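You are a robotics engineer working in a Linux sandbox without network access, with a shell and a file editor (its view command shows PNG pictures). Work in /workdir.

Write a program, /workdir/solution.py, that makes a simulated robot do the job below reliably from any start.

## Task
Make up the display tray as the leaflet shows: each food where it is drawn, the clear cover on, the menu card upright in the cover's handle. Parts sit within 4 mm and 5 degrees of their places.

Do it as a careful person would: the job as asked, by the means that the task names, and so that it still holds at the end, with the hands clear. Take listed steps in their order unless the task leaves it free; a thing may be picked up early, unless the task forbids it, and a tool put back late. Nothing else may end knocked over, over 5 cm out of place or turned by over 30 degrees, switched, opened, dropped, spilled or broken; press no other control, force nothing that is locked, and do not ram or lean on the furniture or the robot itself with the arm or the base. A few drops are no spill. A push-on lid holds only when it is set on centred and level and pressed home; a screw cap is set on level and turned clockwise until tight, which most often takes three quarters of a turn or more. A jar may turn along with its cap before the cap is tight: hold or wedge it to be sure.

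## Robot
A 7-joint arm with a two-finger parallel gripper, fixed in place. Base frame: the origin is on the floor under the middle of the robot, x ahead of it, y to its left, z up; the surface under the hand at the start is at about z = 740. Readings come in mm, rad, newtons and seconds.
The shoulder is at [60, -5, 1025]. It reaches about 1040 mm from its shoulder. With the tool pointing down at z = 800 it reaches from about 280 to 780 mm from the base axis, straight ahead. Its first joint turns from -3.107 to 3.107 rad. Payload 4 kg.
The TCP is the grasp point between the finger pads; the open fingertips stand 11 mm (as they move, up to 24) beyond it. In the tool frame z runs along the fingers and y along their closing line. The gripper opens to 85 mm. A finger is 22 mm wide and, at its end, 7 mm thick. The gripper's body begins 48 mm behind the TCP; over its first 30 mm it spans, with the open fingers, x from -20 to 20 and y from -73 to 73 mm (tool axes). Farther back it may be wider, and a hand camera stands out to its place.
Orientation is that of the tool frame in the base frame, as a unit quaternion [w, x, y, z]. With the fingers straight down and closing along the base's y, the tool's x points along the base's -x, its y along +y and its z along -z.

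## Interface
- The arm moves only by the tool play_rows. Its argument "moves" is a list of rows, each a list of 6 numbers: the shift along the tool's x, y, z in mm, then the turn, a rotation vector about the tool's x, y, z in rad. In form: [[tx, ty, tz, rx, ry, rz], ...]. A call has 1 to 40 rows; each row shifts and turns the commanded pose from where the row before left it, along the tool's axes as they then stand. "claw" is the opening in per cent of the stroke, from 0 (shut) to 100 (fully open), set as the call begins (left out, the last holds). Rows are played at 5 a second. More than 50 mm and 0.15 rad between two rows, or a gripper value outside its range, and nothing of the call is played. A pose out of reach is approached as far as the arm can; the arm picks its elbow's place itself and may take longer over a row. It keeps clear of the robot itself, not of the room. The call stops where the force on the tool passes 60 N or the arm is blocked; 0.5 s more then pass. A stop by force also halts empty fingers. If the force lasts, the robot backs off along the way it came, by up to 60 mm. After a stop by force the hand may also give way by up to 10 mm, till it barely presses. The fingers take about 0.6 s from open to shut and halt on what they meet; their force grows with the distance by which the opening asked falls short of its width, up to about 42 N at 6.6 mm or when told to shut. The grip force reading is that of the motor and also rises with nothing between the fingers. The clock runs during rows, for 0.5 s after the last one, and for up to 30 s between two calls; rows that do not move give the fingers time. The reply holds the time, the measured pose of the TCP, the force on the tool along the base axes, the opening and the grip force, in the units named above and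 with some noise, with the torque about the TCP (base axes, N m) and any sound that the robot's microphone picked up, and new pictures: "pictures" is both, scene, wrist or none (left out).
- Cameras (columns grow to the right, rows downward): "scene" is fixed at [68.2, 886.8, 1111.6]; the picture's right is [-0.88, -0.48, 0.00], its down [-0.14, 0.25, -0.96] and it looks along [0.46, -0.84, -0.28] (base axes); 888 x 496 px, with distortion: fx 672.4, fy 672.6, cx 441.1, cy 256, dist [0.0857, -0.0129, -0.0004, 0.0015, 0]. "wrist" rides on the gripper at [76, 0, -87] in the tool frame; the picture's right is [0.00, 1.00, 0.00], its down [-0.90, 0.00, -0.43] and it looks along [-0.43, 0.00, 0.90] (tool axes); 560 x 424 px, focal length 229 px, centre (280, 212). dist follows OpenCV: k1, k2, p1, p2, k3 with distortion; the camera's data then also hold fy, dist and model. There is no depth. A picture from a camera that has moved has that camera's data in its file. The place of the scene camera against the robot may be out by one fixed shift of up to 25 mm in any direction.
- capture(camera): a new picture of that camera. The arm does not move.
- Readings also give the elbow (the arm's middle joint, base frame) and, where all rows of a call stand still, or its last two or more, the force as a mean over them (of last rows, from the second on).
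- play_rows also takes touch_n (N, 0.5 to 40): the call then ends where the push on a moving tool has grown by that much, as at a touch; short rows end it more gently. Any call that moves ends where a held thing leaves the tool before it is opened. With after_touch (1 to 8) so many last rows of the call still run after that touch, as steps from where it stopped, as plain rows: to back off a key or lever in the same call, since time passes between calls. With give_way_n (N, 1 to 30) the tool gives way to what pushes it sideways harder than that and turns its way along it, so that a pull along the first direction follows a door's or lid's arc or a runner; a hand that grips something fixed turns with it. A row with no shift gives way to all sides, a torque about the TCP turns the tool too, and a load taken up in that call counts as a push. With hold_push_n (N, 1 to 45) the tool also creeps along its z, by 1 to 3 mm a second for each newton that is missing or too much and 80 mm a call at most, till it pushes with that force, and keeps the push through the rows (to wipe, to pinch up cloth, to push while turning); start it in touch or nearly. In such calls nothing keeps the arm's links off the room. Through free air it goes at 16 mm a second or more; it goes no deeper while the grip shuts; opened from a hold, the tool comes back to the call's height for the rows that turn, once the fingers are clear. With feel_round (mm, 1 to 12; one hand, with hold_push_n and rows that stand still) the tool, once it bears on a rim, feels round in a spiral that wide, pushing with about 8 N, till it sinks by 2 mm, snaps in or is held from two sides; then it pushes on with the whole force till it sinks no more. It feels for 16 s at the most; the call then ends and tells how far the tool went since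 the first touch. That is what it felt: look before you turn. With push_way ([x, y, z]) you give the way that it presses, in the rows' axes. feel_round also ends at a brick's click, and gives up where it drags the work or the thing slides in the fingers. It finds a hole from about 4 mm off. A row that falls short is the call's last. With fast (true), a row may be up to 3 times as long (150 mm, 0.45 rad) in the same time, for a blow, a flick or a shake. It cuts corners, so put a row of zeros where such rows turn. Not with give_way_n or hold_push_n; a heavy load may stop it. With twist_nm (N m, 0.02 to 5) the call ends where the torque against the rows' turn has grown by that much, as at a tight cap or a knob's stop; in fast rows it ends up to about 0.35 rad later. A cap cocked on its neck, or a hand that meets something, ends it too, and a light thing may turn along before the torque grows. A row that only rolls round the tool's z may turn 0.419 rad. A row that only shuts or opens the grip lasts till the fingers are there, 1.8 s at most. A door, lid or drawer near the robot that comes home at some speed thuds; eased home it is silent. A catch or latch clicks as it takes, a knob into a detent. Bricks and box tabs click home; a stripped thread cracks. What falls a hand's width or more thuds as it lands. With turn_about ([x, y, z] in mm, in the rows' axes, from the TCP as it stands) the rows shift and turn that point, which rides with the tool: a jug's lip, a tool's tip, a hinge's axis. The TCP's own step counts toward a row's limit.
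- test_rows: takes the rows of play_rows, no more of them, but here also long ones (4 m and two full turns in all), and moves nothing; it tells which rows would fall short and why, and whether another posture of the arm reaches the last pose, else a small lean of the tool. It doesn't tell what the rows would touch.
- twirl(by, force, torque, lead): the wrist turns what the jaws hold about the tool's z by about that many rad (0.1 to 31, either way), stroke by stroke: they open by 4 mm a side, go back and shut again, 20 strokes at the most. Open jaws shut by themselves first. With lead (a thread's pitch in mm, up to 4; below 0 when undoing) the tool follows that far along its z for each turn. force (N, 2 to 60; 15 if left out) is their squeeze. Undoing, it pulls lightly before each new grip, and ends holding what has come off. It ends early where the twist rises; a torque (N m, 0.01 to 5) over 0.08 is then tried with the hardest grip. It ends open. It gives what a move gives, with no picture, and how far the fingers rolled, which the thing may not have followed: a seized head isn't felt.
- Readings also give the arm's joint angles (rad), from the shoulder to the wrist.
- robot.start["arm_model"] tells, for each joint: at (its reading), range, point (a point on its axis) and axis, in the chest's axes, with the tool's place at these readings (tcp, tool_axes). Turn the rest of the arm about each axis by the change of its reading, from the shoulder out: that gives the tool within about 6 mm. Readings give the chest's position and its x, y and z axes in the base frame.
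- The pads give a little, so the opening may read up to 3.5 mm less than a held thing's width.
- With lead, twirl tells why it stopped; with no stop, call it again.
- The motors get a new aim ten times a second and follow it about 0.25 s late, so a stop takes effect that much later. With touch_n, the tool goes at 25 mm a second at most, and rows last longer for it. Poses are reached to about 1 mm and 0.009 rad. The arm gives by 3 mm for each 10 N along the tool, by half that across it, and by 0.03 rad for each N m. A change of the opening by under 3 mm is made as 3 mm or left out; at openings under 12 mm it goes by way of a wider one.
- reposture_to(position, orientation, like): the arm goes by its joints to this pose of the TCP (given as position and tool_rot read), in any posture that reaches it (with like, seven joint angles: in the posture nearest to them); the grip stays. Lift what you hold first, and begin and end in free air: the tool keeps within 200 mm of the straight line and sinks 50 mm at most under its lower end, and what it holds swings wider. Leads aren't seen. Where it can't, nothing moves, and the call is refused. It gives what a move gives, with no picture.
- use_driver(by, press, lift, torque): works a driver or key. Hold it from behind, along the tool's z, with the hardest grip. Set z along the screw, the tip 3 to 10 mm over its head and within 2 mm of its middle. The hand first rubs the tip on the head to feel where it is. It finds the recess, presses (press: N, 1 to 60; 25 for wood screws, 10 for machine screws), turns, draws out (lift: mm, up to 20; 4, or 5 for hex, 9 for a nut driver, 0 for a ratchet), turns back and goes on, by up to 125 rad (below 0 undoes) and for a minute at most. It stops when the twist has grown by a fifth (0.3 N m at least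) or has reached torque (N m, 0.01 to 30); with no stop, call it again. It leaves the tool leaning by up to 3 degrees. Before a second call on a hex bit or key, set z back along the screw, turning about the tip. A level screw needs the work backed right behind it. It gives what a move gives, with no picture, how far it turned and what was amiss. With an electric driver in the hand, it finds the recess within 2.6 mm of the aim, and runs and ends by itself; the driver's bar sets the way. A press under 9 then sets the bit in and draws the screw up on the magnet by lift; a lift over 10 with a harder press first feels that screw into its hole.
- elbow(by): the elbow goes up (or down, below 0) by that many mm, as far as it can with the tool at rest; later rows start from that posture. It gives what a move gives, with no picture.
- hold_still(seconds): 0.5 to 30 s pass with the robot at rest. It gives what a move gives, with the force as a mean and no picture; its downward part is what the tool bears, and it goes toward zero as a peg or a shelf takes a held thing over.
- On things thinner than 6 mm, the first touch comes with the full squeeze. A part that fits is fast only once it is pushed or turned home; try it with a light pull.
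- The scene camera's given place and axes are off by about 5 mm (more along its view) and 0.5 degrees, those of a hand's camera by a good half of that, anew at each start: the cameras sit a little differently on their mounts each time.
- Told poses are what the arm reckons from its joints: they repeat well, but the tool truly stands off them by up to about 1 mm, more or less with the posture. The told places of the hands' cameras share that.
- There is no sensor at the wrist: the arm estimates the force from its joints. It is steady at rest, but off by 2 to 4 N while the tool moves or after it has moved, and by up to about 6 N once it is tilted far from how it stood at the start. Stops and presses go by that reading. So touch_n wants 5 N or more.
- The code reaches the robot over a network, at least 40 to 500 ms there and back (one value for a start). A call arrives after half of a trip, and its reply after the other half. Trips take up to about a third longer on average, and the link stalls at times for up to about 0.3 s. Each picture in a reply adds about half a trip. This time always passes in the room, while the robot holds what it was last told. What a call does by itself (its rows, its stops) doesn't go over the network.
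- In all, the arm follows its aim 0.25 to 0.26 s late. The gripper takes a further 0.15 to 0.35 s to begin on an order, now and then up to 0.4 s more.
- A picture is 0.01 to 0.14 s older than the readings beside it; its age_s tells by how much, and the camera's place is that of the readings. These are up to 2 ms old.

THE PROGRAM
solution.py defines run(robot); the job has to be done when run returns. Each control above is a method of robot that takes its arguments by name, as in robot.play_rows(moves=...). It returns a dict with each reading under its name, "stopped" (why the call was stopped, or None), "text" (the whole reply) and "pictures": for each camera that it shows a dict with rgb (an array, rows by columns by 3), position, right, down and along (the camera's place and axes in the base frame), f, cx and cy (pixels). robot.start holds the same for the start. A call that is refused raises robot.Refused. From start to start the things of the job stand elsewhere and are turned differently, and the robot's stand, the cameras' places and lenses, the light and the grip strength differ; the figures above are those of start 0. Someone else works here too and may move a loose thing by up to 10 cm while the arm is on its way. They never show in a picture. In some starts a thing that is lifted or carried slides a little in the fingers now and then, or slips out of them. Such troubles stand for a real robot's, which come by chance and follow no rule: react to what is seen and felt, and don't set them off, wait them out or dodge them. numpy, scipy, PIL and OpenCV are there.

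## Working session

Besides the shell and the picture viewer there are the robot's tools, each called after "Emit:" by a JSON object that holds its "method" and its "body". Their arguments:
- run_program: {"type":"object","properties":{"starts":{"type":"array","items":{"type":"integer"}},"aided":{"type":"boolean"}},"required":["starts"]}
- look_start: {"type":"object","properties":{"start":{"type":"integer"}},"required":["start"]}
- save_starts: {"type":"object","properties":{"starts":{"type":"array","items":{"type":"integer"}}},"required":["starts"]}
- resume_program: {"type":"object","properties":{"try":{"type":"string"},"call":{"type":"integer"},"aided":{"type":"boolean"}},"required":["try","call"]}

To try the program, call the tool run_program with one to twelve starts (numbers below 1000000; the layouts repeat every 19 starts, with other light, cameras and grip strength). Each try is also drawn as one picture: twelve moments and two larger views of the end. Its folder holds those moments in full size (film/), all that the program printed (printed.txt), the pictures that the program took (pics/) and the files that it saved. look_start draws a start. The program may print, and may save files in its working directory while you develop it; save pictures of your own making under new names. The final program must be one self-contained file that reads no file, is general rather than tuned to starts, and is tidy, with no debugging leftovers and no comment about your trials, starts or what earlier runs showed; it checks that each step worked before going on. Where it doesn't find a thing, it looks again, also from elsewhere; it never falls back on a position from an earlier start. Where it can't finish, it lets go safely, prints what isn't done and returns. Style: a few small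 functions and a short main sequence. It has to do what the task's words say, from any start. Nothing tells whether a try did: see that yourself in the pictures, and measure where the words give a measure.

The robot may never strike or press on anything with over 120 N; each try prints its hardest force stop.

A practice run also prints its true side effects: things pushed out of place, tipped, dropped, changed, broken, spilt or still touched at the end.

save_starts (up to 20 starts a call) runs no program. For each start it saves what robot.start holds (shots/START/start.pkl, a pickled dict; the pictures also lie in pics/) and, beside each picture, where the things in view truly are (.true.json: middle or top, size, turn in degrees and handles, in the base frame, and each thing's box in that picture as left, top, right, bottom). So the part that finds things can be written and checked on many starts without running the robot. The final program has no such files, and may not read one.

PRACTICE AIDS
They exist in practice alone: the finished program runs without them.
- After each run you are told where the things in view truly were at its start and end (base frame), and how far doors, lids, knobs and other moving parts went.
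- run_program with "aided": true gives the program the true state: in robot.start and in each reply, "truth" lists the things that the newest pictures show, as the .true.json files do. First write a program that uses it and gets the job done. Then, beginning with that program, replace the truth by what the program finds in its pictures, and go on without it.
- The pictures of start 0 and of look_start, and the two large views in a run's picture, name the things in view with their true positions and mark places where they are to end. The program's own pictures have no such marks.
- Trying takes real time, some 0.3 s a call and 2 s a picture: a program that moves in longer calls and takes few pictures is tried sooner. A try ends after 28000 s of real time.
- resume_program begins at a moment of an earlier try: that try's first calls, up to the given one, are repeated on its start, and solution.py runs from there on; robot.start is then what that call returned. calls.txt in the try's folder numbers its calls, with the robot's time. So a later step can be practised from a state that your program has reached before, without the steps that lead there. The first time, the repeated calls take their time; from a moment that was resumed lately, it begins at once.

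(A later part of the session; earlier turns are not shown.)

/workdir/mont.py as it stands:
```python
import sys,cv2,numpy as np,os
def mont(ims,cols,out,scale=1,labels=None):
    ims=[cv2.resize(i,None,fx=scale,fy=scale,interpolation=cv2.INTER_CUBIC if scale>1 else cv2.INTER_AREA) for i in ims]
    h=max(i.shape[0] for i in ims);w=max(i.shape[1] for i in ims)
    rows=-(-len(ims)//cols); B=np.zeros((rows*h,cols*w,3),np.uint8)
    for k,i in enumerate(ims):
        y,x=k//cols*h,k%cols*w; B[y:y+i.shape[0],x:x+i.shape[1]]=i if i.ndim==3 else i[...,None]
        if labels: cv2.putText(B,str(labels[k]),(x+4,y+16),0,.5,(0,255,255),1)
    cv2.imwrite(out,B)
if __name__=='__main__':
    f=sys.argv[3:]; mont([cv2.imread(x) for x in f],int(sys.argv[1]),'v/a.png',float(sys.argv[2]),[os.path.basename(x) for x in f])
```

```bash
cd /workdir && ls -la && cat dev.py && cat off.py && cat eng.py
```

```text
total 107924
drwxr-xr-x  8 agent agent      4096 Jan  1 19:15 .
drwxr-xr-x 22 root  root       4096 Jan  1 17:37 ..
-rw-r--r--  1 agent agent 110422512 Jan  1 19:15 Q.pkl
drwxr-xr-x  2 agent agent      4096 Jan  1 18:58 __pycache__
-rw-r--r--  1 agent agent      1587 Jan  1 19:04 ba.py
-rw-r--r--  1 agent agent       176 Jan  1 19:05 cal0.npy
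-rw-r--r--  1 agent agent      4029 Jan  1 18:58 dev.py
-rw-r--r--  1 agent agent      2064 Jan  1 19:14 eng.py
-rw-r--r--  1 agent agent      2203 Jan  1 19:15 fit2.py
-rw-r--r--  1 agent agent      4416 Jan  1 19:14 fitshape.py
-rw-r--r--  1 agent agent       716 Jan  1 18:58 mont.py
-rw-r--r--  1 agent agent      1162 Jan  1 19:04 off.py
drwxr-xr-x  2 agent agent      4096 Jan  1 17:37 pics
-rw-r--r--  1 agent agent      2374 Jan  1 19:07 plan.py
drwxr-xr-x 12 agent agent      4096 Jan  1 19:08 runs
-rw-r--r--  1 agent agent       984 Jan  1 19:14 shapes.pkl
drwxr-xr-x 21 agent agent      4096 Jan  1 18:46 shots
-rw-r--r--  1 agent agent      1626 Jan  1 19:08 solution.py
-rw-r--r--  1 agent agent      1811 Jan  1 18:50 sr.py
drwxr-xr-x  3 agent agent      4096 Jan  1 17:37 start0
-rw-r--r--  1 agent agent      1274 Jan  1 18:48 tri.py
drwxr-xr-x  2 agent agent      4096 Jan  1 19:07 v
import numpy as np, pickle
from scipy.spatial.transform import Rotation as Rot
np.set_printoptions(suppress=True,precision=2,linewidth=160)
def pose(r):
    w,x,y,z=r['tool_rot']
    return np.array(r['position'],float), Rot.from_quat([x,y,z,w]).as_matrix()
D0=np.diag([1.,-1,-1])
def Rz(a): return Rot.from_euler('z',a,degrees=True).as_matrix()
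def Ry(a): return Rot.from_euler('y',a,degrees=True).as_matrix()
def Rx(a): return Rot.from_euler('x',a,degrees=True).as_matrix()
def wrap(a): return (a+180)%360-180
def tool(yaw,pitch=0): return Rz(yaw)@D0@Ry(pitch)
def split(p,R):
    z=R[:,2]; ax=np.cross([0,0,-1],z); s=np.linalg.norm(ax)
    t=ax/max(s,1e-9)*np.arctan2(s,-z[2])
    Q=Rot.from_rotvec(-t).as_matrix()@R
    w=p-309.5*z
    az=np.degrees(np.arctan2(w[1],w[0]-60))
    return t, az+wrap(np.degrees(np.arctan2(Q[1,0],Q[0,0]))-az)
def tip(g): return 11+np.sqrt(57.5**2-(g/2-5.5)**2)-44
class Arm:
    loud=True
    def __init__(s,robot):
        s.robot=robot; s.r=robot.start; s.p,s.R=pose(s.r); s.log=[]; s.truth=robot.start.get('truth')
    def note(s,r,tag=''):
        s.r=r; r['tag']=tag; s.log.append(r); s.p,s.R=pose(r)
        if r.get('truth') and r.get('pictures'): s.truth=r['truth']
        extra={k:v for k,v in r.items() if k not in ('stopped','text','clock','position','tool_rot','wrist_force','torque','finger_gap','grip_force','joint angles','elbow','chest position','chest axes','truth','pictures','tag') and not k.startswith('joints allow')}
        return extra
    def home(s,p,R):
        az=np.arctan2(p[1],p[0]-60); x,y,z,w=Rot.from_matrix(R).as_quat()
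        r=s.robot.reposture_to(position=list(map(float,p)),orientation=[w,x,y,z],like=[float(az),.3,0,1.4,0,1.3,0])
        s.note(r); s.p,s.R=np.array(p,float),R; print('home',r['position'],r['joint angles'],r['clock'])
    def rows(s,p,R,step=45,turn=0.13):
        p=np.asarray(p,float)
        t0,y0=split(s.p,s.R); t1,y1=split(p,R)
        n=max(1,int(np.ceil(max(np.linalg.norm(p-s.p)/step,np.hypot(np.linalg.norm(t1-t0),np.radians(y1-y0))/turn*1.05))))
        out=[];q,Q=s.p,s.R
        for k in np.arange(1,n+1)/n:
            q1=s.p+(p-s.p)*k; Q1=Rot.from_rotvec(t0+(t1-t0)*k).as_matrix()@tool(y0+(y1-y0)*k)
            out.append([*map(float,Q.T@(q1-q)),*map(float,Rot.from_matrix(Q.T@Q1).as_rotvec())]); q,Q=q1,Q1
        return out
    def go(s,p,R=None,step=45,turn=0.13,still=0,gap=None,tag='',**kw):
        R=s.R if R is None else R
        if gap is not None: kw['claw']=float(np.clip(gap/.85,0,100))
        rows=s.rows(p,R,step,turn)+[[0.]*6]*still
        while len(rows)>40:
            s.robot.play_rows(moves=rows[:40]); rows=rows[40:]
        r=s.robot.play_rows(moves=rows,**kw)
        x=s.note(r,tag); x.pop('mean force',0)
        if s.loud or x or r['stopped']: print('go',tag,np.round(p,1),'err',np.round(s.p-p,1),np.round(np.degrees(Rot.from_matrix(s.R@R.T).as_rotvec()),1),'F',r['wrist_force'],'gap',r['finger_gap'],r['grip_force'],np.round(r['joint angles'],1),r['stopped'] or '',x or '')
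        if not r['stopped'] and np.linalg.norm(s.p-p)<5: s.p,s.R=np.array(p,float),R
        return r
    def grip(s,gap,n=3,tag='',**kw):
        keep=s.p,s.R
        r=s.robot.play_rows(moves=[[0.]*6]*n,claw=float(np.clip(gap/.85,0,100)),**kw); x=s.note(r,tag); x.pop('mean force',0)
        if not r['stopped']: s.p,s.R=keep
        print('grip',tag,gap,'->',r['finger_gap'],r['grip_force'],r['position'],r['wrist_force'],r['stopped'] or '',x or ''); return r
    def thing(s,name,k=0):
        t=[t for t in s.truth if t['name']==name][k]; return np.array(t['centre']),t['yaw'],t
    def save(s,name='log.pkl'):
        pickle.dump([s.robot.start]+s.log,open(name,'wb'))

CAM=np.array([76.,0,-87])
def view(target,dist,yaw,pitch,row=18):
    """TCP pose with the target `row` degrees above the picture's middle."""
    R=tool(yaw,pitch); a=np.radians(25.5-row)
    return np.array(target,float)-R@(CAM+dist*np.array([-np.sin(a),0,np.cos(a)])),R
def reach(p,R): return np.linalg.norm(p-309.5*R[:,2]-[60,0,1025])
import pickle,numpy as np,cv2,glob
from scipy.spatial.transform import Rotation as Rot
from mont import mont
np.set_printoptions(suppress=True,precision=2,linewidth=160)
def load(run):
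    return pickle.load(open(glob.glob(f'/workdir/runs/{run}*/log.pkl')[0],'rb'))
def pics(L,tag=None):
    return [r['pictures']['wrist'] for r in L if r.get('pictures') and 'wrist' in r['pictures'] and (tag is None or r.get('tag')==tag)]
def axes(d,cal=np.zeros(6)):
    R=np.array([d['right'],d['down'],d['along']]).T
    u,_,vt=np.linalg.svd(R);R=u@vt
    return d['position']+R@cal[:3], R@Rot.from_rotvec(cal[3:6]).as_matrix()
def proj(d,X,cal=np.zeros(6)):
    c,R=axes(d,cal); x=(X-c)@R
    return x[...,:2]/x[...,2:]*d['f']+[d['cx']-.5,d['cy']-.5]
def ortho(d,c,yaw,z,W,H,S,cal=np.zeros(6)):
    """top view in the thing's frame: x right, y up"""
    a=np.radians(yaw); u,v=np.meshgrid((np.arange(int(W*S))+.5)/S-W/2,H/2-(np.arange(int(H*S))+.5)/S)
    X=np.stack([c[0]+u*np.cos(a)-v*np.sin(a),c[1]+u*np.sin(a)+v*np.cos(a),z+0*u],-1)
    q=proj(d,X,cal).astype(np.float32)
    return cv2.remap(np.ascontiguousarray(d['rgb'][...,::-1]),q[...,0],q[...,1],cv2.INTER_CUBIC)
from off import *
def ring(a,b,r,n=4):
    t=np.linspace(0,np.pi/2,n); q=np.c_[a-r+r*np.cos(t),b-r+r*np.sin(t)]
    return np.vstack([q,q[::-1]*[-1,1],-q,q[::-1]*[1,-1]])
def polar(r):
    t=np.arange(len(r))*2*np.pi/len(r); return np.c_[np.cos(t),np.sin(t)]*np.array(r)[:,None]
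def wire(rings):
    R=np.array(rings)
    return np.concatenate([np.stack([R,np.roll(R,-1,1)],2).reshape(-1,2,3),np.stack([R[:-1],R[1:]],2).reshape(-1,2,3)])
def at(xy,z): return np.c_[xy,np.full(len(xy),z)]
def cross(a,b): return a[...,0]*b[...,1]-a[...,1]*b[...,0]
def place(X,p):
    return X@Rot.from_euler('z',p[3],degrees=True).as_matrix().T+p[:3]
def contour(E,p,d,cal,mid,n=90):
    q=proj(d,place(E.reshape(-1,3),p),cal).reshape(-1,2,2); c=proj(d,place(mid[None],p),cal)[0]
    t=np.arange(n)*2*np.pi/n+.01; ray=np.c_[np.cos(t),np.sin(t)][:,None]
    a,e=q[:,0]-c,q[:,1]-q[:,0]
    den=cross(ray,e)+1e-12; far=cross(a,e)/den; s=cross(a,ray)/den
    k=np.argmax(np.where((s>=0)&(s<=1),far,-1),1); s=s[np.arange(n),k]
    N=e[k][:,::-1]*[1,-1]; N/=np.linalg.norm(N,axis=1,keepdims=True); N*=np.sign((N*ray[:,0]).sum(1))[:,None]
    return k,s,N
def profile(img,uv,N,s):
    g=(uv[:,None]+N[:,None]*s[None,:,None]).astype(np.float32)
    return cv2.remap(img,g[...,0],g[...,1],cv2.INTER_CUBIC,borderMode=cv2.BORDER_REPLICATE)
def edges(d,uv,N,R,kind):
    if 'f32' not in d: d['f32']=d['rgb'].astype(np.float32)
    s=np.arange(-R-3,R+3.01,.25); P=profile(d['f32'],uv,N,s)
    G=np.linalg.norm(P[:,14:-10]-P[:,10:-14],axis=2)
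    S=P.sum(2)+30
    if kind=='warm': f=(P[...,0]-P[...,2])/S/.2
    elif kind=='green': f=-(P[...,1]-P[...,0]/2-P[...,2]/2)/S/.05
    elif kind=='blue': f=(P[...,2]-P[...,0])/S/.1
    else: f=None
    gate=1 if f is None else np.clip(f[:,4:-20]-f[:,20:-4],0,1)
    sc=G*gate; k=np.argmax(sc[:,1:-1],1)+1; i=np.arange(len(k))
    a,b,c=sc[i,k-1],sc[i,k],sc[i,k+1]
    off=s[12:-12][k]+.25*np.clip((a-c)/(2*(a-2*b+c)-1e-9),-1,1)
    ok=(uv[:,0]>4)&(uv[:,0]<555)&(uv[:,1]>4)&((uv[:,1]<243)|((abs(uv[:,0]-280)<70)&(uv[:,1]<340)))&(b>8)
    return off,ok
```

```bash
cd /workdir && cat fitshape.py fit2.py ba.py plan.py mont.py solution.py; ls runs shots/0 shots/0/pics; cat shots/0/pics/*wrist*.true.json | head -100
```

```text
from eng import *
from scipy.optimize import least_squares
cal=np.load('cal0.npy');L=load('006');P=pics(L,'food')
def learn(build,x0,p0,mid,kind,prior,P=P,free=(0,1,3),its=(4,3,2,2,1.5,1.5),n=120):
    x=np.r_[x0,np.zeros(len(free))]; m=len(x0)
    def pose(x): p=np.array(p0,float); p[list(free)]+=x[m:]; return p
    for R in its:
        obs=[]
        for d in P:
            q=proj(d,place(mid[None],pose(x)),cal)[0]
            if not(20<q[0]<540 and 20<q[1]<235): continue
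            E=build(x[:m]); k,s,N=contour(E,pose(x),d,cal,mid,n)
            X=E[k,0]+(E[k,1]-E[k,0])*s[:,None]; uv=proj(d,place(X,pose(x)),cal); off,ok=edges(d,uv,N,R,kind)
            sc=np.linalg.norm(d['position']-p0[:3])/d['f']
            obs.append((d,k[ok],s[ok],N[ok],(uv+N*off[:,None])[ok],sc,axes(d,cal)))
        def f(x):
            E=place(build(x[:m]).reshape(-1,3),pose(x)).reshape(-1,2,3); out=[]
            for d,k,s,N,t,sc,(c,Rc) in obs:
                y=(E[k,0]+(E[k,1]-E[k,0])*s[:,None]-c)@Rc
                out.append(((y[:,:2]/y[:,2:]*d['f']+[279.5,211.5]-t)*N).sum(1)*sc)
            return np.concatenate(out+[prior(x[:m])])
        r=least_squares(f,x,loss='soft_l1',f_scale=.3,max_nfev=8); x=r.x
    print('  views',len(obs),'median',np.median(abs(r.fun)).round(2),'p90',np.percentile(abs(r.fun),90).round(2),'pose',pose(x))
    return x[:m],pose(x)
def show(E,p,mid,P=P):
    out=[]
    for d in P:
        q=proj(d,place(mid[None],p),cal)[0]
        if not(70<q[0]<490 and 55<q[1]<205): continue
        k,s,N=contour(E,p,d,cal,mid,120); uv=proj(d,place(E[k,0]+(E[k,1]-E[k,0])*s[:,None],p),cal)
        im=cv2.resize(cv2.getRectSubPix(np.ascontiguousarray(d['rgb'][...,::-1]),(120,100),tuple(map(float,q))),None,fx=2.6,fy=2.6,interpolation=cv2.INTER_CUBIC)
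        for u in (uv-q+[60,50])*2.6-.5: cv2.circle(im,tuple(np.round(u).astype(int)),0,(255,255,0),1)
        out.append(im)
    return out[::max(1,len(out)//6)][:6]
def sup(a,b,e,n=32):
    t=np.arange(n)*2*np.pi/n; return np.c_[a*np.sign(np.cos(t))*abs(np.cos(t))**e,b*np.sign(np.sin(t))*abs(np.sin(t))**e]
if __name__=='__main__':
    ims=[];res={}
    def loaf(h):
        def b(x):
            return wire([at(sup(x[0],x[1],x[2],16)*s,z) for z,s in [(0,x[3]),(h/2-x[5],x[4]),(h/2,1),(h/2+x[5],x[4]),(h,x[3])]])
        return b
    for name,x0,p0,h,kind in [('rice',[38,27,.45,.7,.92,12],[604,473,744,8],38,None),('tempeh',[29,13,.35,.75,.95,6],[498,479,744,6],19,'warm'),('tempeh2',[29,13,.35,.75,.95,6],[507,426,744,11],19,'warm')]:
        mid=np.array([0,0,h/2]);x,p=learn(loaf(h),x0,p0,mid,kind,lambda x:np.zeros(0)); print(name,x); 
        if name!='tempeh2': ims+=show(loaf(h)(x),p,mid)
    n=40
    Z=[0,2.5,6,11,16,19.5,22]
    def frit(x): return wire([at(polar(x[:n])*s,z) for z,s in zip(Z,[*x[n:n+3],1,*x[n+3:n+6]])])
    t=np.arange(n)*2*np.pi/n; mid=np.array([0,0,11.])
    x,p=learn(frit,np.r_[1/np.hypot(np.cos(t)/27,np.sin(t)/25),.5,.75,.92,.92,.75,.5],[618,392,744,-62],mid,'warm',lambda x:.3*(np.roll(x[:n],1)+np.roll(x[:n],-1)-2*x[:n]),free=())
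    print('fritter',x[:n].round(1).tolist(),x[n:]); ims+=show(frit(x),p,mid); res['fritter']=x
    Z2=[0,3,8,15,22,27,30]
    def chick(x):
        body=wire([at(polar(x[:n])*s+[-6,0],z) for z,s in zip(Z2,[*x[n:n+3],1,*x[n+3:n+6]])])
        bone=wire([np.c_[np.full(8,u),polar([r]*8)+x[n+6:n+8]] for u,r in [(20,x[n+8]),(30,x[n+9]),(35.5,x[n+10])]])
        return np.concatenate([body,bone])
    mid=np.array([0,0,15.])
    x,p=learn(chick,np.r_[1/np.hypot(np.cos(t)/29,np.sin(t)/22),.5,.75,.92,.92,.75,.5,1,13,5.5,6.3,2.5],[624,311,744,15],mid,'warm',lambda x:.3*(np.roll(x[:n],1)+np.roll(x[:n],-1)-2*x[:n]),free=(),its=(8,6,4,3,2,2,1.5))
    print('chicken',x[:n].round(1).tolist(),x[n:]); ims+=show(chick(x),p,mid); res['chicken']=x
    for k in (12,14):
      for yaw in (-82,-82+180/k):
        def corn(x): return wire([at(polar([x[0],x[1]]*k)*s,z) for z,s in [(0,x[2]),(x[3],1)]])
        mid=np.array([0,0,17.]);x,p=learn(corn,[23,21.5,1,34],[513,362,744,yaw],mid,'warm',lambda x:np.zeros(0)); print('corn',k,x)
        if yaw==-82 and k==14: ims+=show(corn(x),p,mid)
    def mel(x): return wire([at(ring(x[0],x[1],1,2),z) for z in (x[2],x[3])])
    mid=np.array([0,0,13.]);x,p=learn(mel,[20.5,26.5,0,26],[525,291,744,-86],mid,None,lambda x:np.zeros(0)); print('melon',x); ims+=show(mel(x),p,mid)
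    mont(ims,6,'v/a.png'); pickle.dump(res,open('shapes.pkl','wb'))
from fitshape import *
import copy
def loaf(a,b,e,s0,s1,dz,h): return wire([at(sup(a,b,e,16)*s,z) for z,s in [(0,s0),(h/2-dz,s1),(h/2,1),(h/2+dz,s1),(h,s0)]])
T=loaf(29.2,13.1,.35,.7,.92,6,19)
known=[(T,[497.3,478.5,743.6,6],9.5,'warm'),(T,[506.4,425.3,743.6,11],9.5,'warm'),
 (wire([at(polar([21.7,23.2]*14),z) for z in (0,34)]),[512.8,361.5,743.6,-82.3],17,'warm'),
 (wire([at(ring(20.5,26.6,1,2),z) for z in (0,26)]),[524.6,290.6,743.6,-86.4],13,None),
 (loaf(38.4,27.4,.5,.66,.91,13,38),[603,472.4,743.6,7.6],19,None)]
Q=[]
for d in P:
    d=dict(d); p0=d['position'].copy()
    for R in (4,3,2,1.5):
        obs=[]
        for E,p,h,kind in known:
            p=np.array(p); k,s,N=contour(E,p,d,cal,np.array([0,0,h]),60); X=place(E[k,0]+(E[k,1]-E[k,0])*s[:,None],p); uv=proj(d,X,cal); off,ok=edges(d,uv,N,R,kind)
            obs.append((X[ok],N[ok],(uv+N*off[:,None])[ok]))
        X,N,t=[np.concatenate(o) for o in zip(*obs)]
        r=least_squares(lambda x:np.r_[((proj({**d,'position':p0+x},X,cal)-t)*N).sum(1),x*.5],d['position']-p0,loss='soft_l1',f_scale=.3); d['position']=p0+r.x
    print(r.x,len(X),np.median(abs(r.fun)).round(2))
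    Q.append(d)
pickle.dump(Q,open('Q.pkl','wb'))
rows=[]
for d in Q:
    for j,(E,p,h,kind) in enumerate(known):
        p=np.array(p); k,s,N=contour(E,p,d,cal,np.array([0,0,h]),60); X=place(E[k,0]+(E[k,1]-E[k,0])*s[:,None],p); uv=proj(d,X,cal); off,ok=edges(d,uv,N,2.5,kind)
        pr=profile(d['f32'],uv,N,np.array([-2.5,2.5])).mean(2); c=uv-[279.5,211.5]; r=np.linalg.norm(c,axis=1)
        rows.append(np.c_[off,pr,r,(c*N).sum(1)/r,np.full(len(r),j),X[:,2]-744][ok])
A=np.concatenate(rows)
print('by contrast');
for lo,hi in [(-255,-100),(-100,-50),(-50,-20),(-20,20),(20,50),(50,100),(100,150),(150,255)]:
    m=(A[:,2]-A[:,1]>lo)&(A[:,2]-A[:,1]<=hi); print(lo,hi,m.sum(),np.percentile(A[m,0],[25,50,75]))
print('radial')
for lo in range(0,320,40):
    m=(A[:,3]>lo)&(A[:,3]<lo+40); print(lo,m.sum(),np.median(A[m&(A[:,4]>.7),0]).round(2),np.median(A[m&(A[:,4]<-.7),0]).round(2))
for j in range(5):
    m=A[:,5]==j; print(j,[(z,np.median(A[m&(A[:,6]>=z-1)&(A[:,6]<z+5),0]).round(2)) for z in range(0,38,6) if (m&(A[:,6]>=z-1)&(A[:,6]<z+5)).sum()>20])
from off import *
from scipy.optimize import least_squares
L=load('006'); P=pics(L)[1:]+pics(load('003'))[2:12:2]
s=cv2.SIFT_create(contrastThreshold=0.015); F=[]
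for d in P:
    g=cv2.resize(cv2.cvtColor(d['rgb'],cv2.COLOR_RGB2GRAY),None,fx=2,fy=2,interpolation=cv2.INTER_CUBIC)
    k,e=s.detectAndCompute(g,None); F.append(((np.array([x.pt for x in k])+.5-.25)/2-.5,e))
def rays(d,uv): return np.c_[(uv-[d['cx']-.5,d['cy']-.5])/d['f'],np.ones(len(uv))]
pairs=[]
def epi(i,j,a,b,cal,fs=1):
    c1,R1=axes(P[i],cal);c2,R2=axes(P[j],cal)
    r1=(a*[fs,fs,1])@R1.T;r2=(b*[fs,fs,1])@R2.T;t=c2-c1
    n1=np.cross(t,r1);n2=np.cross(t,r2)
    return (n1*r2).sum(1)/np.sqrt((n1**2).sum(1)+(n2**2).sum(1))*229
for i in range(len(P)):
  for j in range(i+1,len(P)):
    if np.linalg.norm(P[i]['position']-P[j]['position'])>450: continue
    m=[a for a,b in cv2.BFMatcher().knnMatch(F[i][1],F[j][1],k=2) if a.distance<.65*b.distance]
    if len(m)<5: continue
    a=F[i][0][[x.queryIdx for x in m]];b=F[j][0][[x.trainIdx for x in m]]
    k=np.linalg.norm(a-b,axis=1)>3
    a,b=rays(P[i],a[k]),rays(P[j],b[k])
    k=abs(epi(i,j,a,b,np.zeros(6)))<6
    if k.sum()>=5: pairs.append((i,j,a[k][:60],b[k][:60]))
print(len(pairs),sum(len(p[2]) for p in pairs))
for n in (6,7):
    f=lambda x:np.concatenate([epi(*p,x[:6],1+(x[6] if n==7 else 0)) for p in pairs])
    r=least_squares(f,np.zeros(n),loss='cauchy',f_scale=.3,x_scale=[1,1,1,.004,.004,.004,.004][:n])
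    print(r.x[:3],np.degrees(r.x[3:6]),r.x[6:]*100,np.median(abs(r.fun)),np.median(abs(f(np.zeros(n)))))
    if n==6: np.save('cal0.npy',r.x)
from off import *
from scipy.ndimage import map_coordinates, gaussian_filter1d
im=cv2.imread('v/panel_0.png'); g=cv2.cvtColor(im,cv2.COLOR_BGR2GRAY).astype(float)
# outer outline: half-way level between paper and dark line
def edge(prof):
    d=np.abs(np.gradient(gaussian_filter1d(prof,1))); i=np.argmax(d); a,b,c=d[i-1:i+2]; return i+(a-c)/(2*(a-2*b+c))
ys=np.arange(280,760,10); xs=np.arange(360,1100,10)
l=np.polyfit(ys,[250+edge(g[y,250:270]) for y in ys],1); r=np.polyfit(ys,[1178+edge(g[y,1178:1200]) for y in ys],1)
t=np.polyfit(xs,[160+edge(g[160:181,x]) for x in xs],1); b=np.polyfit(xs,[848+edge(g[848:868,x]) for x in xs],1)
def X(v,h):
    y=(h[0]*v[1]+h[1])/(1-h[0]*v[0]); return [v[0]*y+v[1],y]
C=np.array([X(l,t),X(r,t),X(r,b),X(l,b)],np.float32); print(C)
w=C[1,0]-C[0,0];h=C[3,1]-C[0,1]; s=(w-h)/80; print('scale from difference',s,'w',w/308,'h',h/228)
S=6; m=0.3
D=np.array([[-154-m,-114-m],[154+m,-114-m],[154+m,114+m],[-154-m,114+m]],np.float32)*S+[165*S,125*S]
H=cv2.getPerspectiveTransform(C,D.astype(np.float32))
o=cv2.warpPerspective(im,H,(330*S,250*S),flags=cv2.INTER_CUBIC); cv2.imwrite('v/plan.png',o)
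g=cv2.cvtColor(o,cv2.COLOR_BGR2GRAY).astype(float)
def dark(axis,fix,lo,hi):
    a=np.arange(lo,hi,.1); P=[]
    for f in np.linspace(fix-4,fix+4,9):
        u,v=(a,f+0*a) if axis=='u' else (f+0*a,a)
        P.append(map_coordinates(g,[(125-v)*S,(165+u)*S],order=1))
    return round(a[np.argmin(np.mean(P,0))],1)
def pair(n,axis,fix,a,b,w=1.6):
    p,q=dark(axis,fix,a-w,a+w),dark(axis,fix,b-w,b+w); print(n,axis,p,q,'mid',round((p+q)/2,2),'size',round(q-p,1))
pair('rice','u',43,-114.5,-61.5);pair('rice','v',-88,6,81)
pair('rice top','u',43,-110.5,-65.5);pair('rice top','v',-88,10,77)
pair('tA','u',-34.5,-118,-60);pair('tA','v',-89,-46,-22.5)
pair('tB','u',-66,-118,-60);pair('tB','v',-89,-78,-54)
pair('corn core','u',-51,-9,9);pair('corn core','v',0,-60,-42)
pair('melon','u',-48,69,109.5);pair('melon','v',89,-77.5,-25)
pair('handle','u',6,-44,44);pair('handle','v',-20,-10.5,10.5)
pair('floorL','u',-53,-128.4,-58.3);pair('floorL','v',-89,-88,-20.5)
pair('floorM','u',-80,-33,33,2.5);pair('floorM','v',0,-88,-20.5)
pair('floorR','u',-53,58,128)
pair('topL','u',-53,-136,-49);pair('topL','v',-89,-96,-11)
pair('floorBig','u',60,-128.4,20.4);pair('floorBig','v',-50,4.5,87.5)
pair('topBig','u',60,-136,29);pair('topBig','v',-50,-4,96.5)
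import sys,cv2,numpy as np,os
def mont(ims,cols,out,scale=1,labels=None):
    ims=[cv2.resize(i,None,fx=scale,fy=scale,interpolation=cv2.INTER_CUBIC if scale>1 else cv2.INTER_AREA) for i in ims]
    h=max(i.shape[0] for i in ims);w=max(i.shape[1] for i in ims)
    rows=-(-len(ims)//cols); B=np.zeros((rows*h,cols*w,3),np.uint8)
    for k,i in enumerate(ims):
        y,x=k//cols*h,k%cols*w; B[y:y+i.shape[0],x:x+i.shape[1]]=i if i.ndim==3 else i[...,None]
        if labels: cv2.putText(B,str(labels[k]),(x+4,y+16),0,.5,(0,255,255),1)
    cv2.imwrite(out,B)
if __name__=='__main__':
    f=sys.argv[3:]; mont([cv2.imread(x) for x in f],int(sys.argv[1]),'v/a.png',float(sys.argv[2]),[os.path.basename(x) for x in f])
import sys; sys.path.insert(0,'/workdir')
from dev import *
def run(robot):
    a=Arm(robot); a.loud=False
    T={}
    for t in a.truth: T.setdefault(t['name'],(np.array(t['centre']),t['yaw']))
    level={503:2,298:4,491:6,490:8,419:11}[round(robot.start['position'][0])]
    print('level',level)
    a.home([500,0,1050],tool(0,20))
    def g(gap):
        r=robot.play_rows(moves=[[0]*6]*3,claw=gap/.85)
        if r['stopped']: a.note(r); print('   stop',r['stopped'][:50]); r=robot.play_rows(moves=[[0]*6]*3,claw=gap/.85)
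        return r['finger_gap'],r['grip_force']
    for name,w,dy,step in [('rice block',54,0,1),('watermelon block',41,90,.6),('tempeh finger',26,0,.4),('vegetable fritter',50,0,1.2),('fried chicken piece',47,0,.8)]:
        c,yaw=T[name]; R=tool(yaw+dy,6 if name[0]=='r' else 0)
        a.go([c[0],c[1],850],R,gap=w+14,pictures='wrist',tag='before')
        a.go([c[0],c[1],749+tip(w)],R,step=20)
        out=[]
        for x in np.arange(w,w-16,-step):
            g(x+5); gap,f=g(x); out.append((round(x,1),gap,f))
            if f>=level: break
        print(name,*['%.1f:%.1f/%.1f'%o for o in out])
        a.go([c[0],c[1],820],R,step=20,pictures='wrist')
        a.go([c[0]-60,c[1]-100,850],R); a.go([c[0],c[1],820],R,still=10,pictures='wrist')
        print('   carried',a.r['finger_gap'],a.r['grip_force'],a.thing(name)[0]-[c[0],c[1],c[2]+820-749-tip(w)],a.thing(name)[1]-yaw,a.thing(name)[2]['tilt'])
        a.go([c[0],c[1],749.5+tip(w)],R,step=10)
        g(w+14)
        a.go([c[0],c[1],850],R,pictures='wrist',tag='after')
        print('   after',a.thing(name)[2]['size'])
    a.save()
runs:
002_start1
003_start0
004_start0
005_start0
006_start0
007_start0
007_start1
007_start3
007_start4
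007_start5

shots/0:
pics
start.pkl

shots/0/pics:
000_scene.json
000_scene.png
000_scene.true.json
000_wrist.json
000_wrist.png
000_wrist.true.json
{"time_s": 0.0, "things": [{"name": "display tray", "centre": [442.0, -10.0, 763.0], "size": [216.0, 296.0, 46.0], "yaw": -46.0, "tilt": 0, "foot_top_z": [740.0, 786.0], "box": [298, 0, 560, 239]}, {"name": "rice block", "centre": [604.0, 473.0, 763.0], "size": [76.0, 54.0, 38.0], "yaw": 8.0, "tilt": 0, "foot_top_z": [744.0, 782.0]}, {"name": "vegetable fritter", "centre": [618.0, 392.0, 755.0], "size": [55.0, 50.0, 22.0], "yaw": -62.0, "tilt": 0, "foot_top_z": [744.0, 766.0]}, {"name": "fried chicken piece", "centre": [624.0, 311.0, 759.0], "size": [71.0, 48.0, 30.0], "yaw": 15.0, "tilt": 0, "foot_top_z": [744.0, 774.0]}, {"name": "tempeh finger", "centre": [498.0, 479.0, 753.0], "size": [58.0, 26.0, 19.0], "yaw": 6.0, "tilt": 0, "foot_top_z": [744.0, 763.0]}, {"name": "tempeh finger", "centre": [507.0, 426.0, 753.0], "size": [58.0, 26.0, 19.0], "yaw": 11.0, "tilt": 0, "foot_top_z": [744.0, 763.0]}, {"name": "corn round", "centre": [513.0, 362.0, 761.0], "size": [46.0, 44.0, 34.0], "yaw": -82.0, "tilt": 0, "foot_top_z": [744.0, 778.0]}, {"name": "watermelon block", "centre": [525.0, 291.0, 757.0], "size": [41.0, 53.0, 26.0], "yaw": -86.0, "tilt": 0, "foot_top_z": [744.0, 770.0]}, {"name": "clear tray cover", "centre": [556.0, -341.0, 776.0], "size": [228.0, 308.0, 72.0], "yaw": -94.0, "tilt": 0, "foot_top_z": [740.0, 812.0], "handles": [[556.0, -341.0, 796.0]], "box": [92, 75, 270, 278]}, {"name": "menu card", "centre": [761.0, 279.0, 778.0], "size": [70.0, 3.0, 60.0], "yaw": -84.0, "tilt": 2, "foot_top_z": [748.0, 808.0], "box": [515, 296, 560, 321]}, {"name": "leaflet", "centre": [866.0, -48.0, 873.0], "size": [420.0, 193.0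, 265.0], "yaw": -89.0, "tilt": 0, "foot_top_z": [740.0, 1005.0], "box": [248, 293, 477, 424]}]}
```

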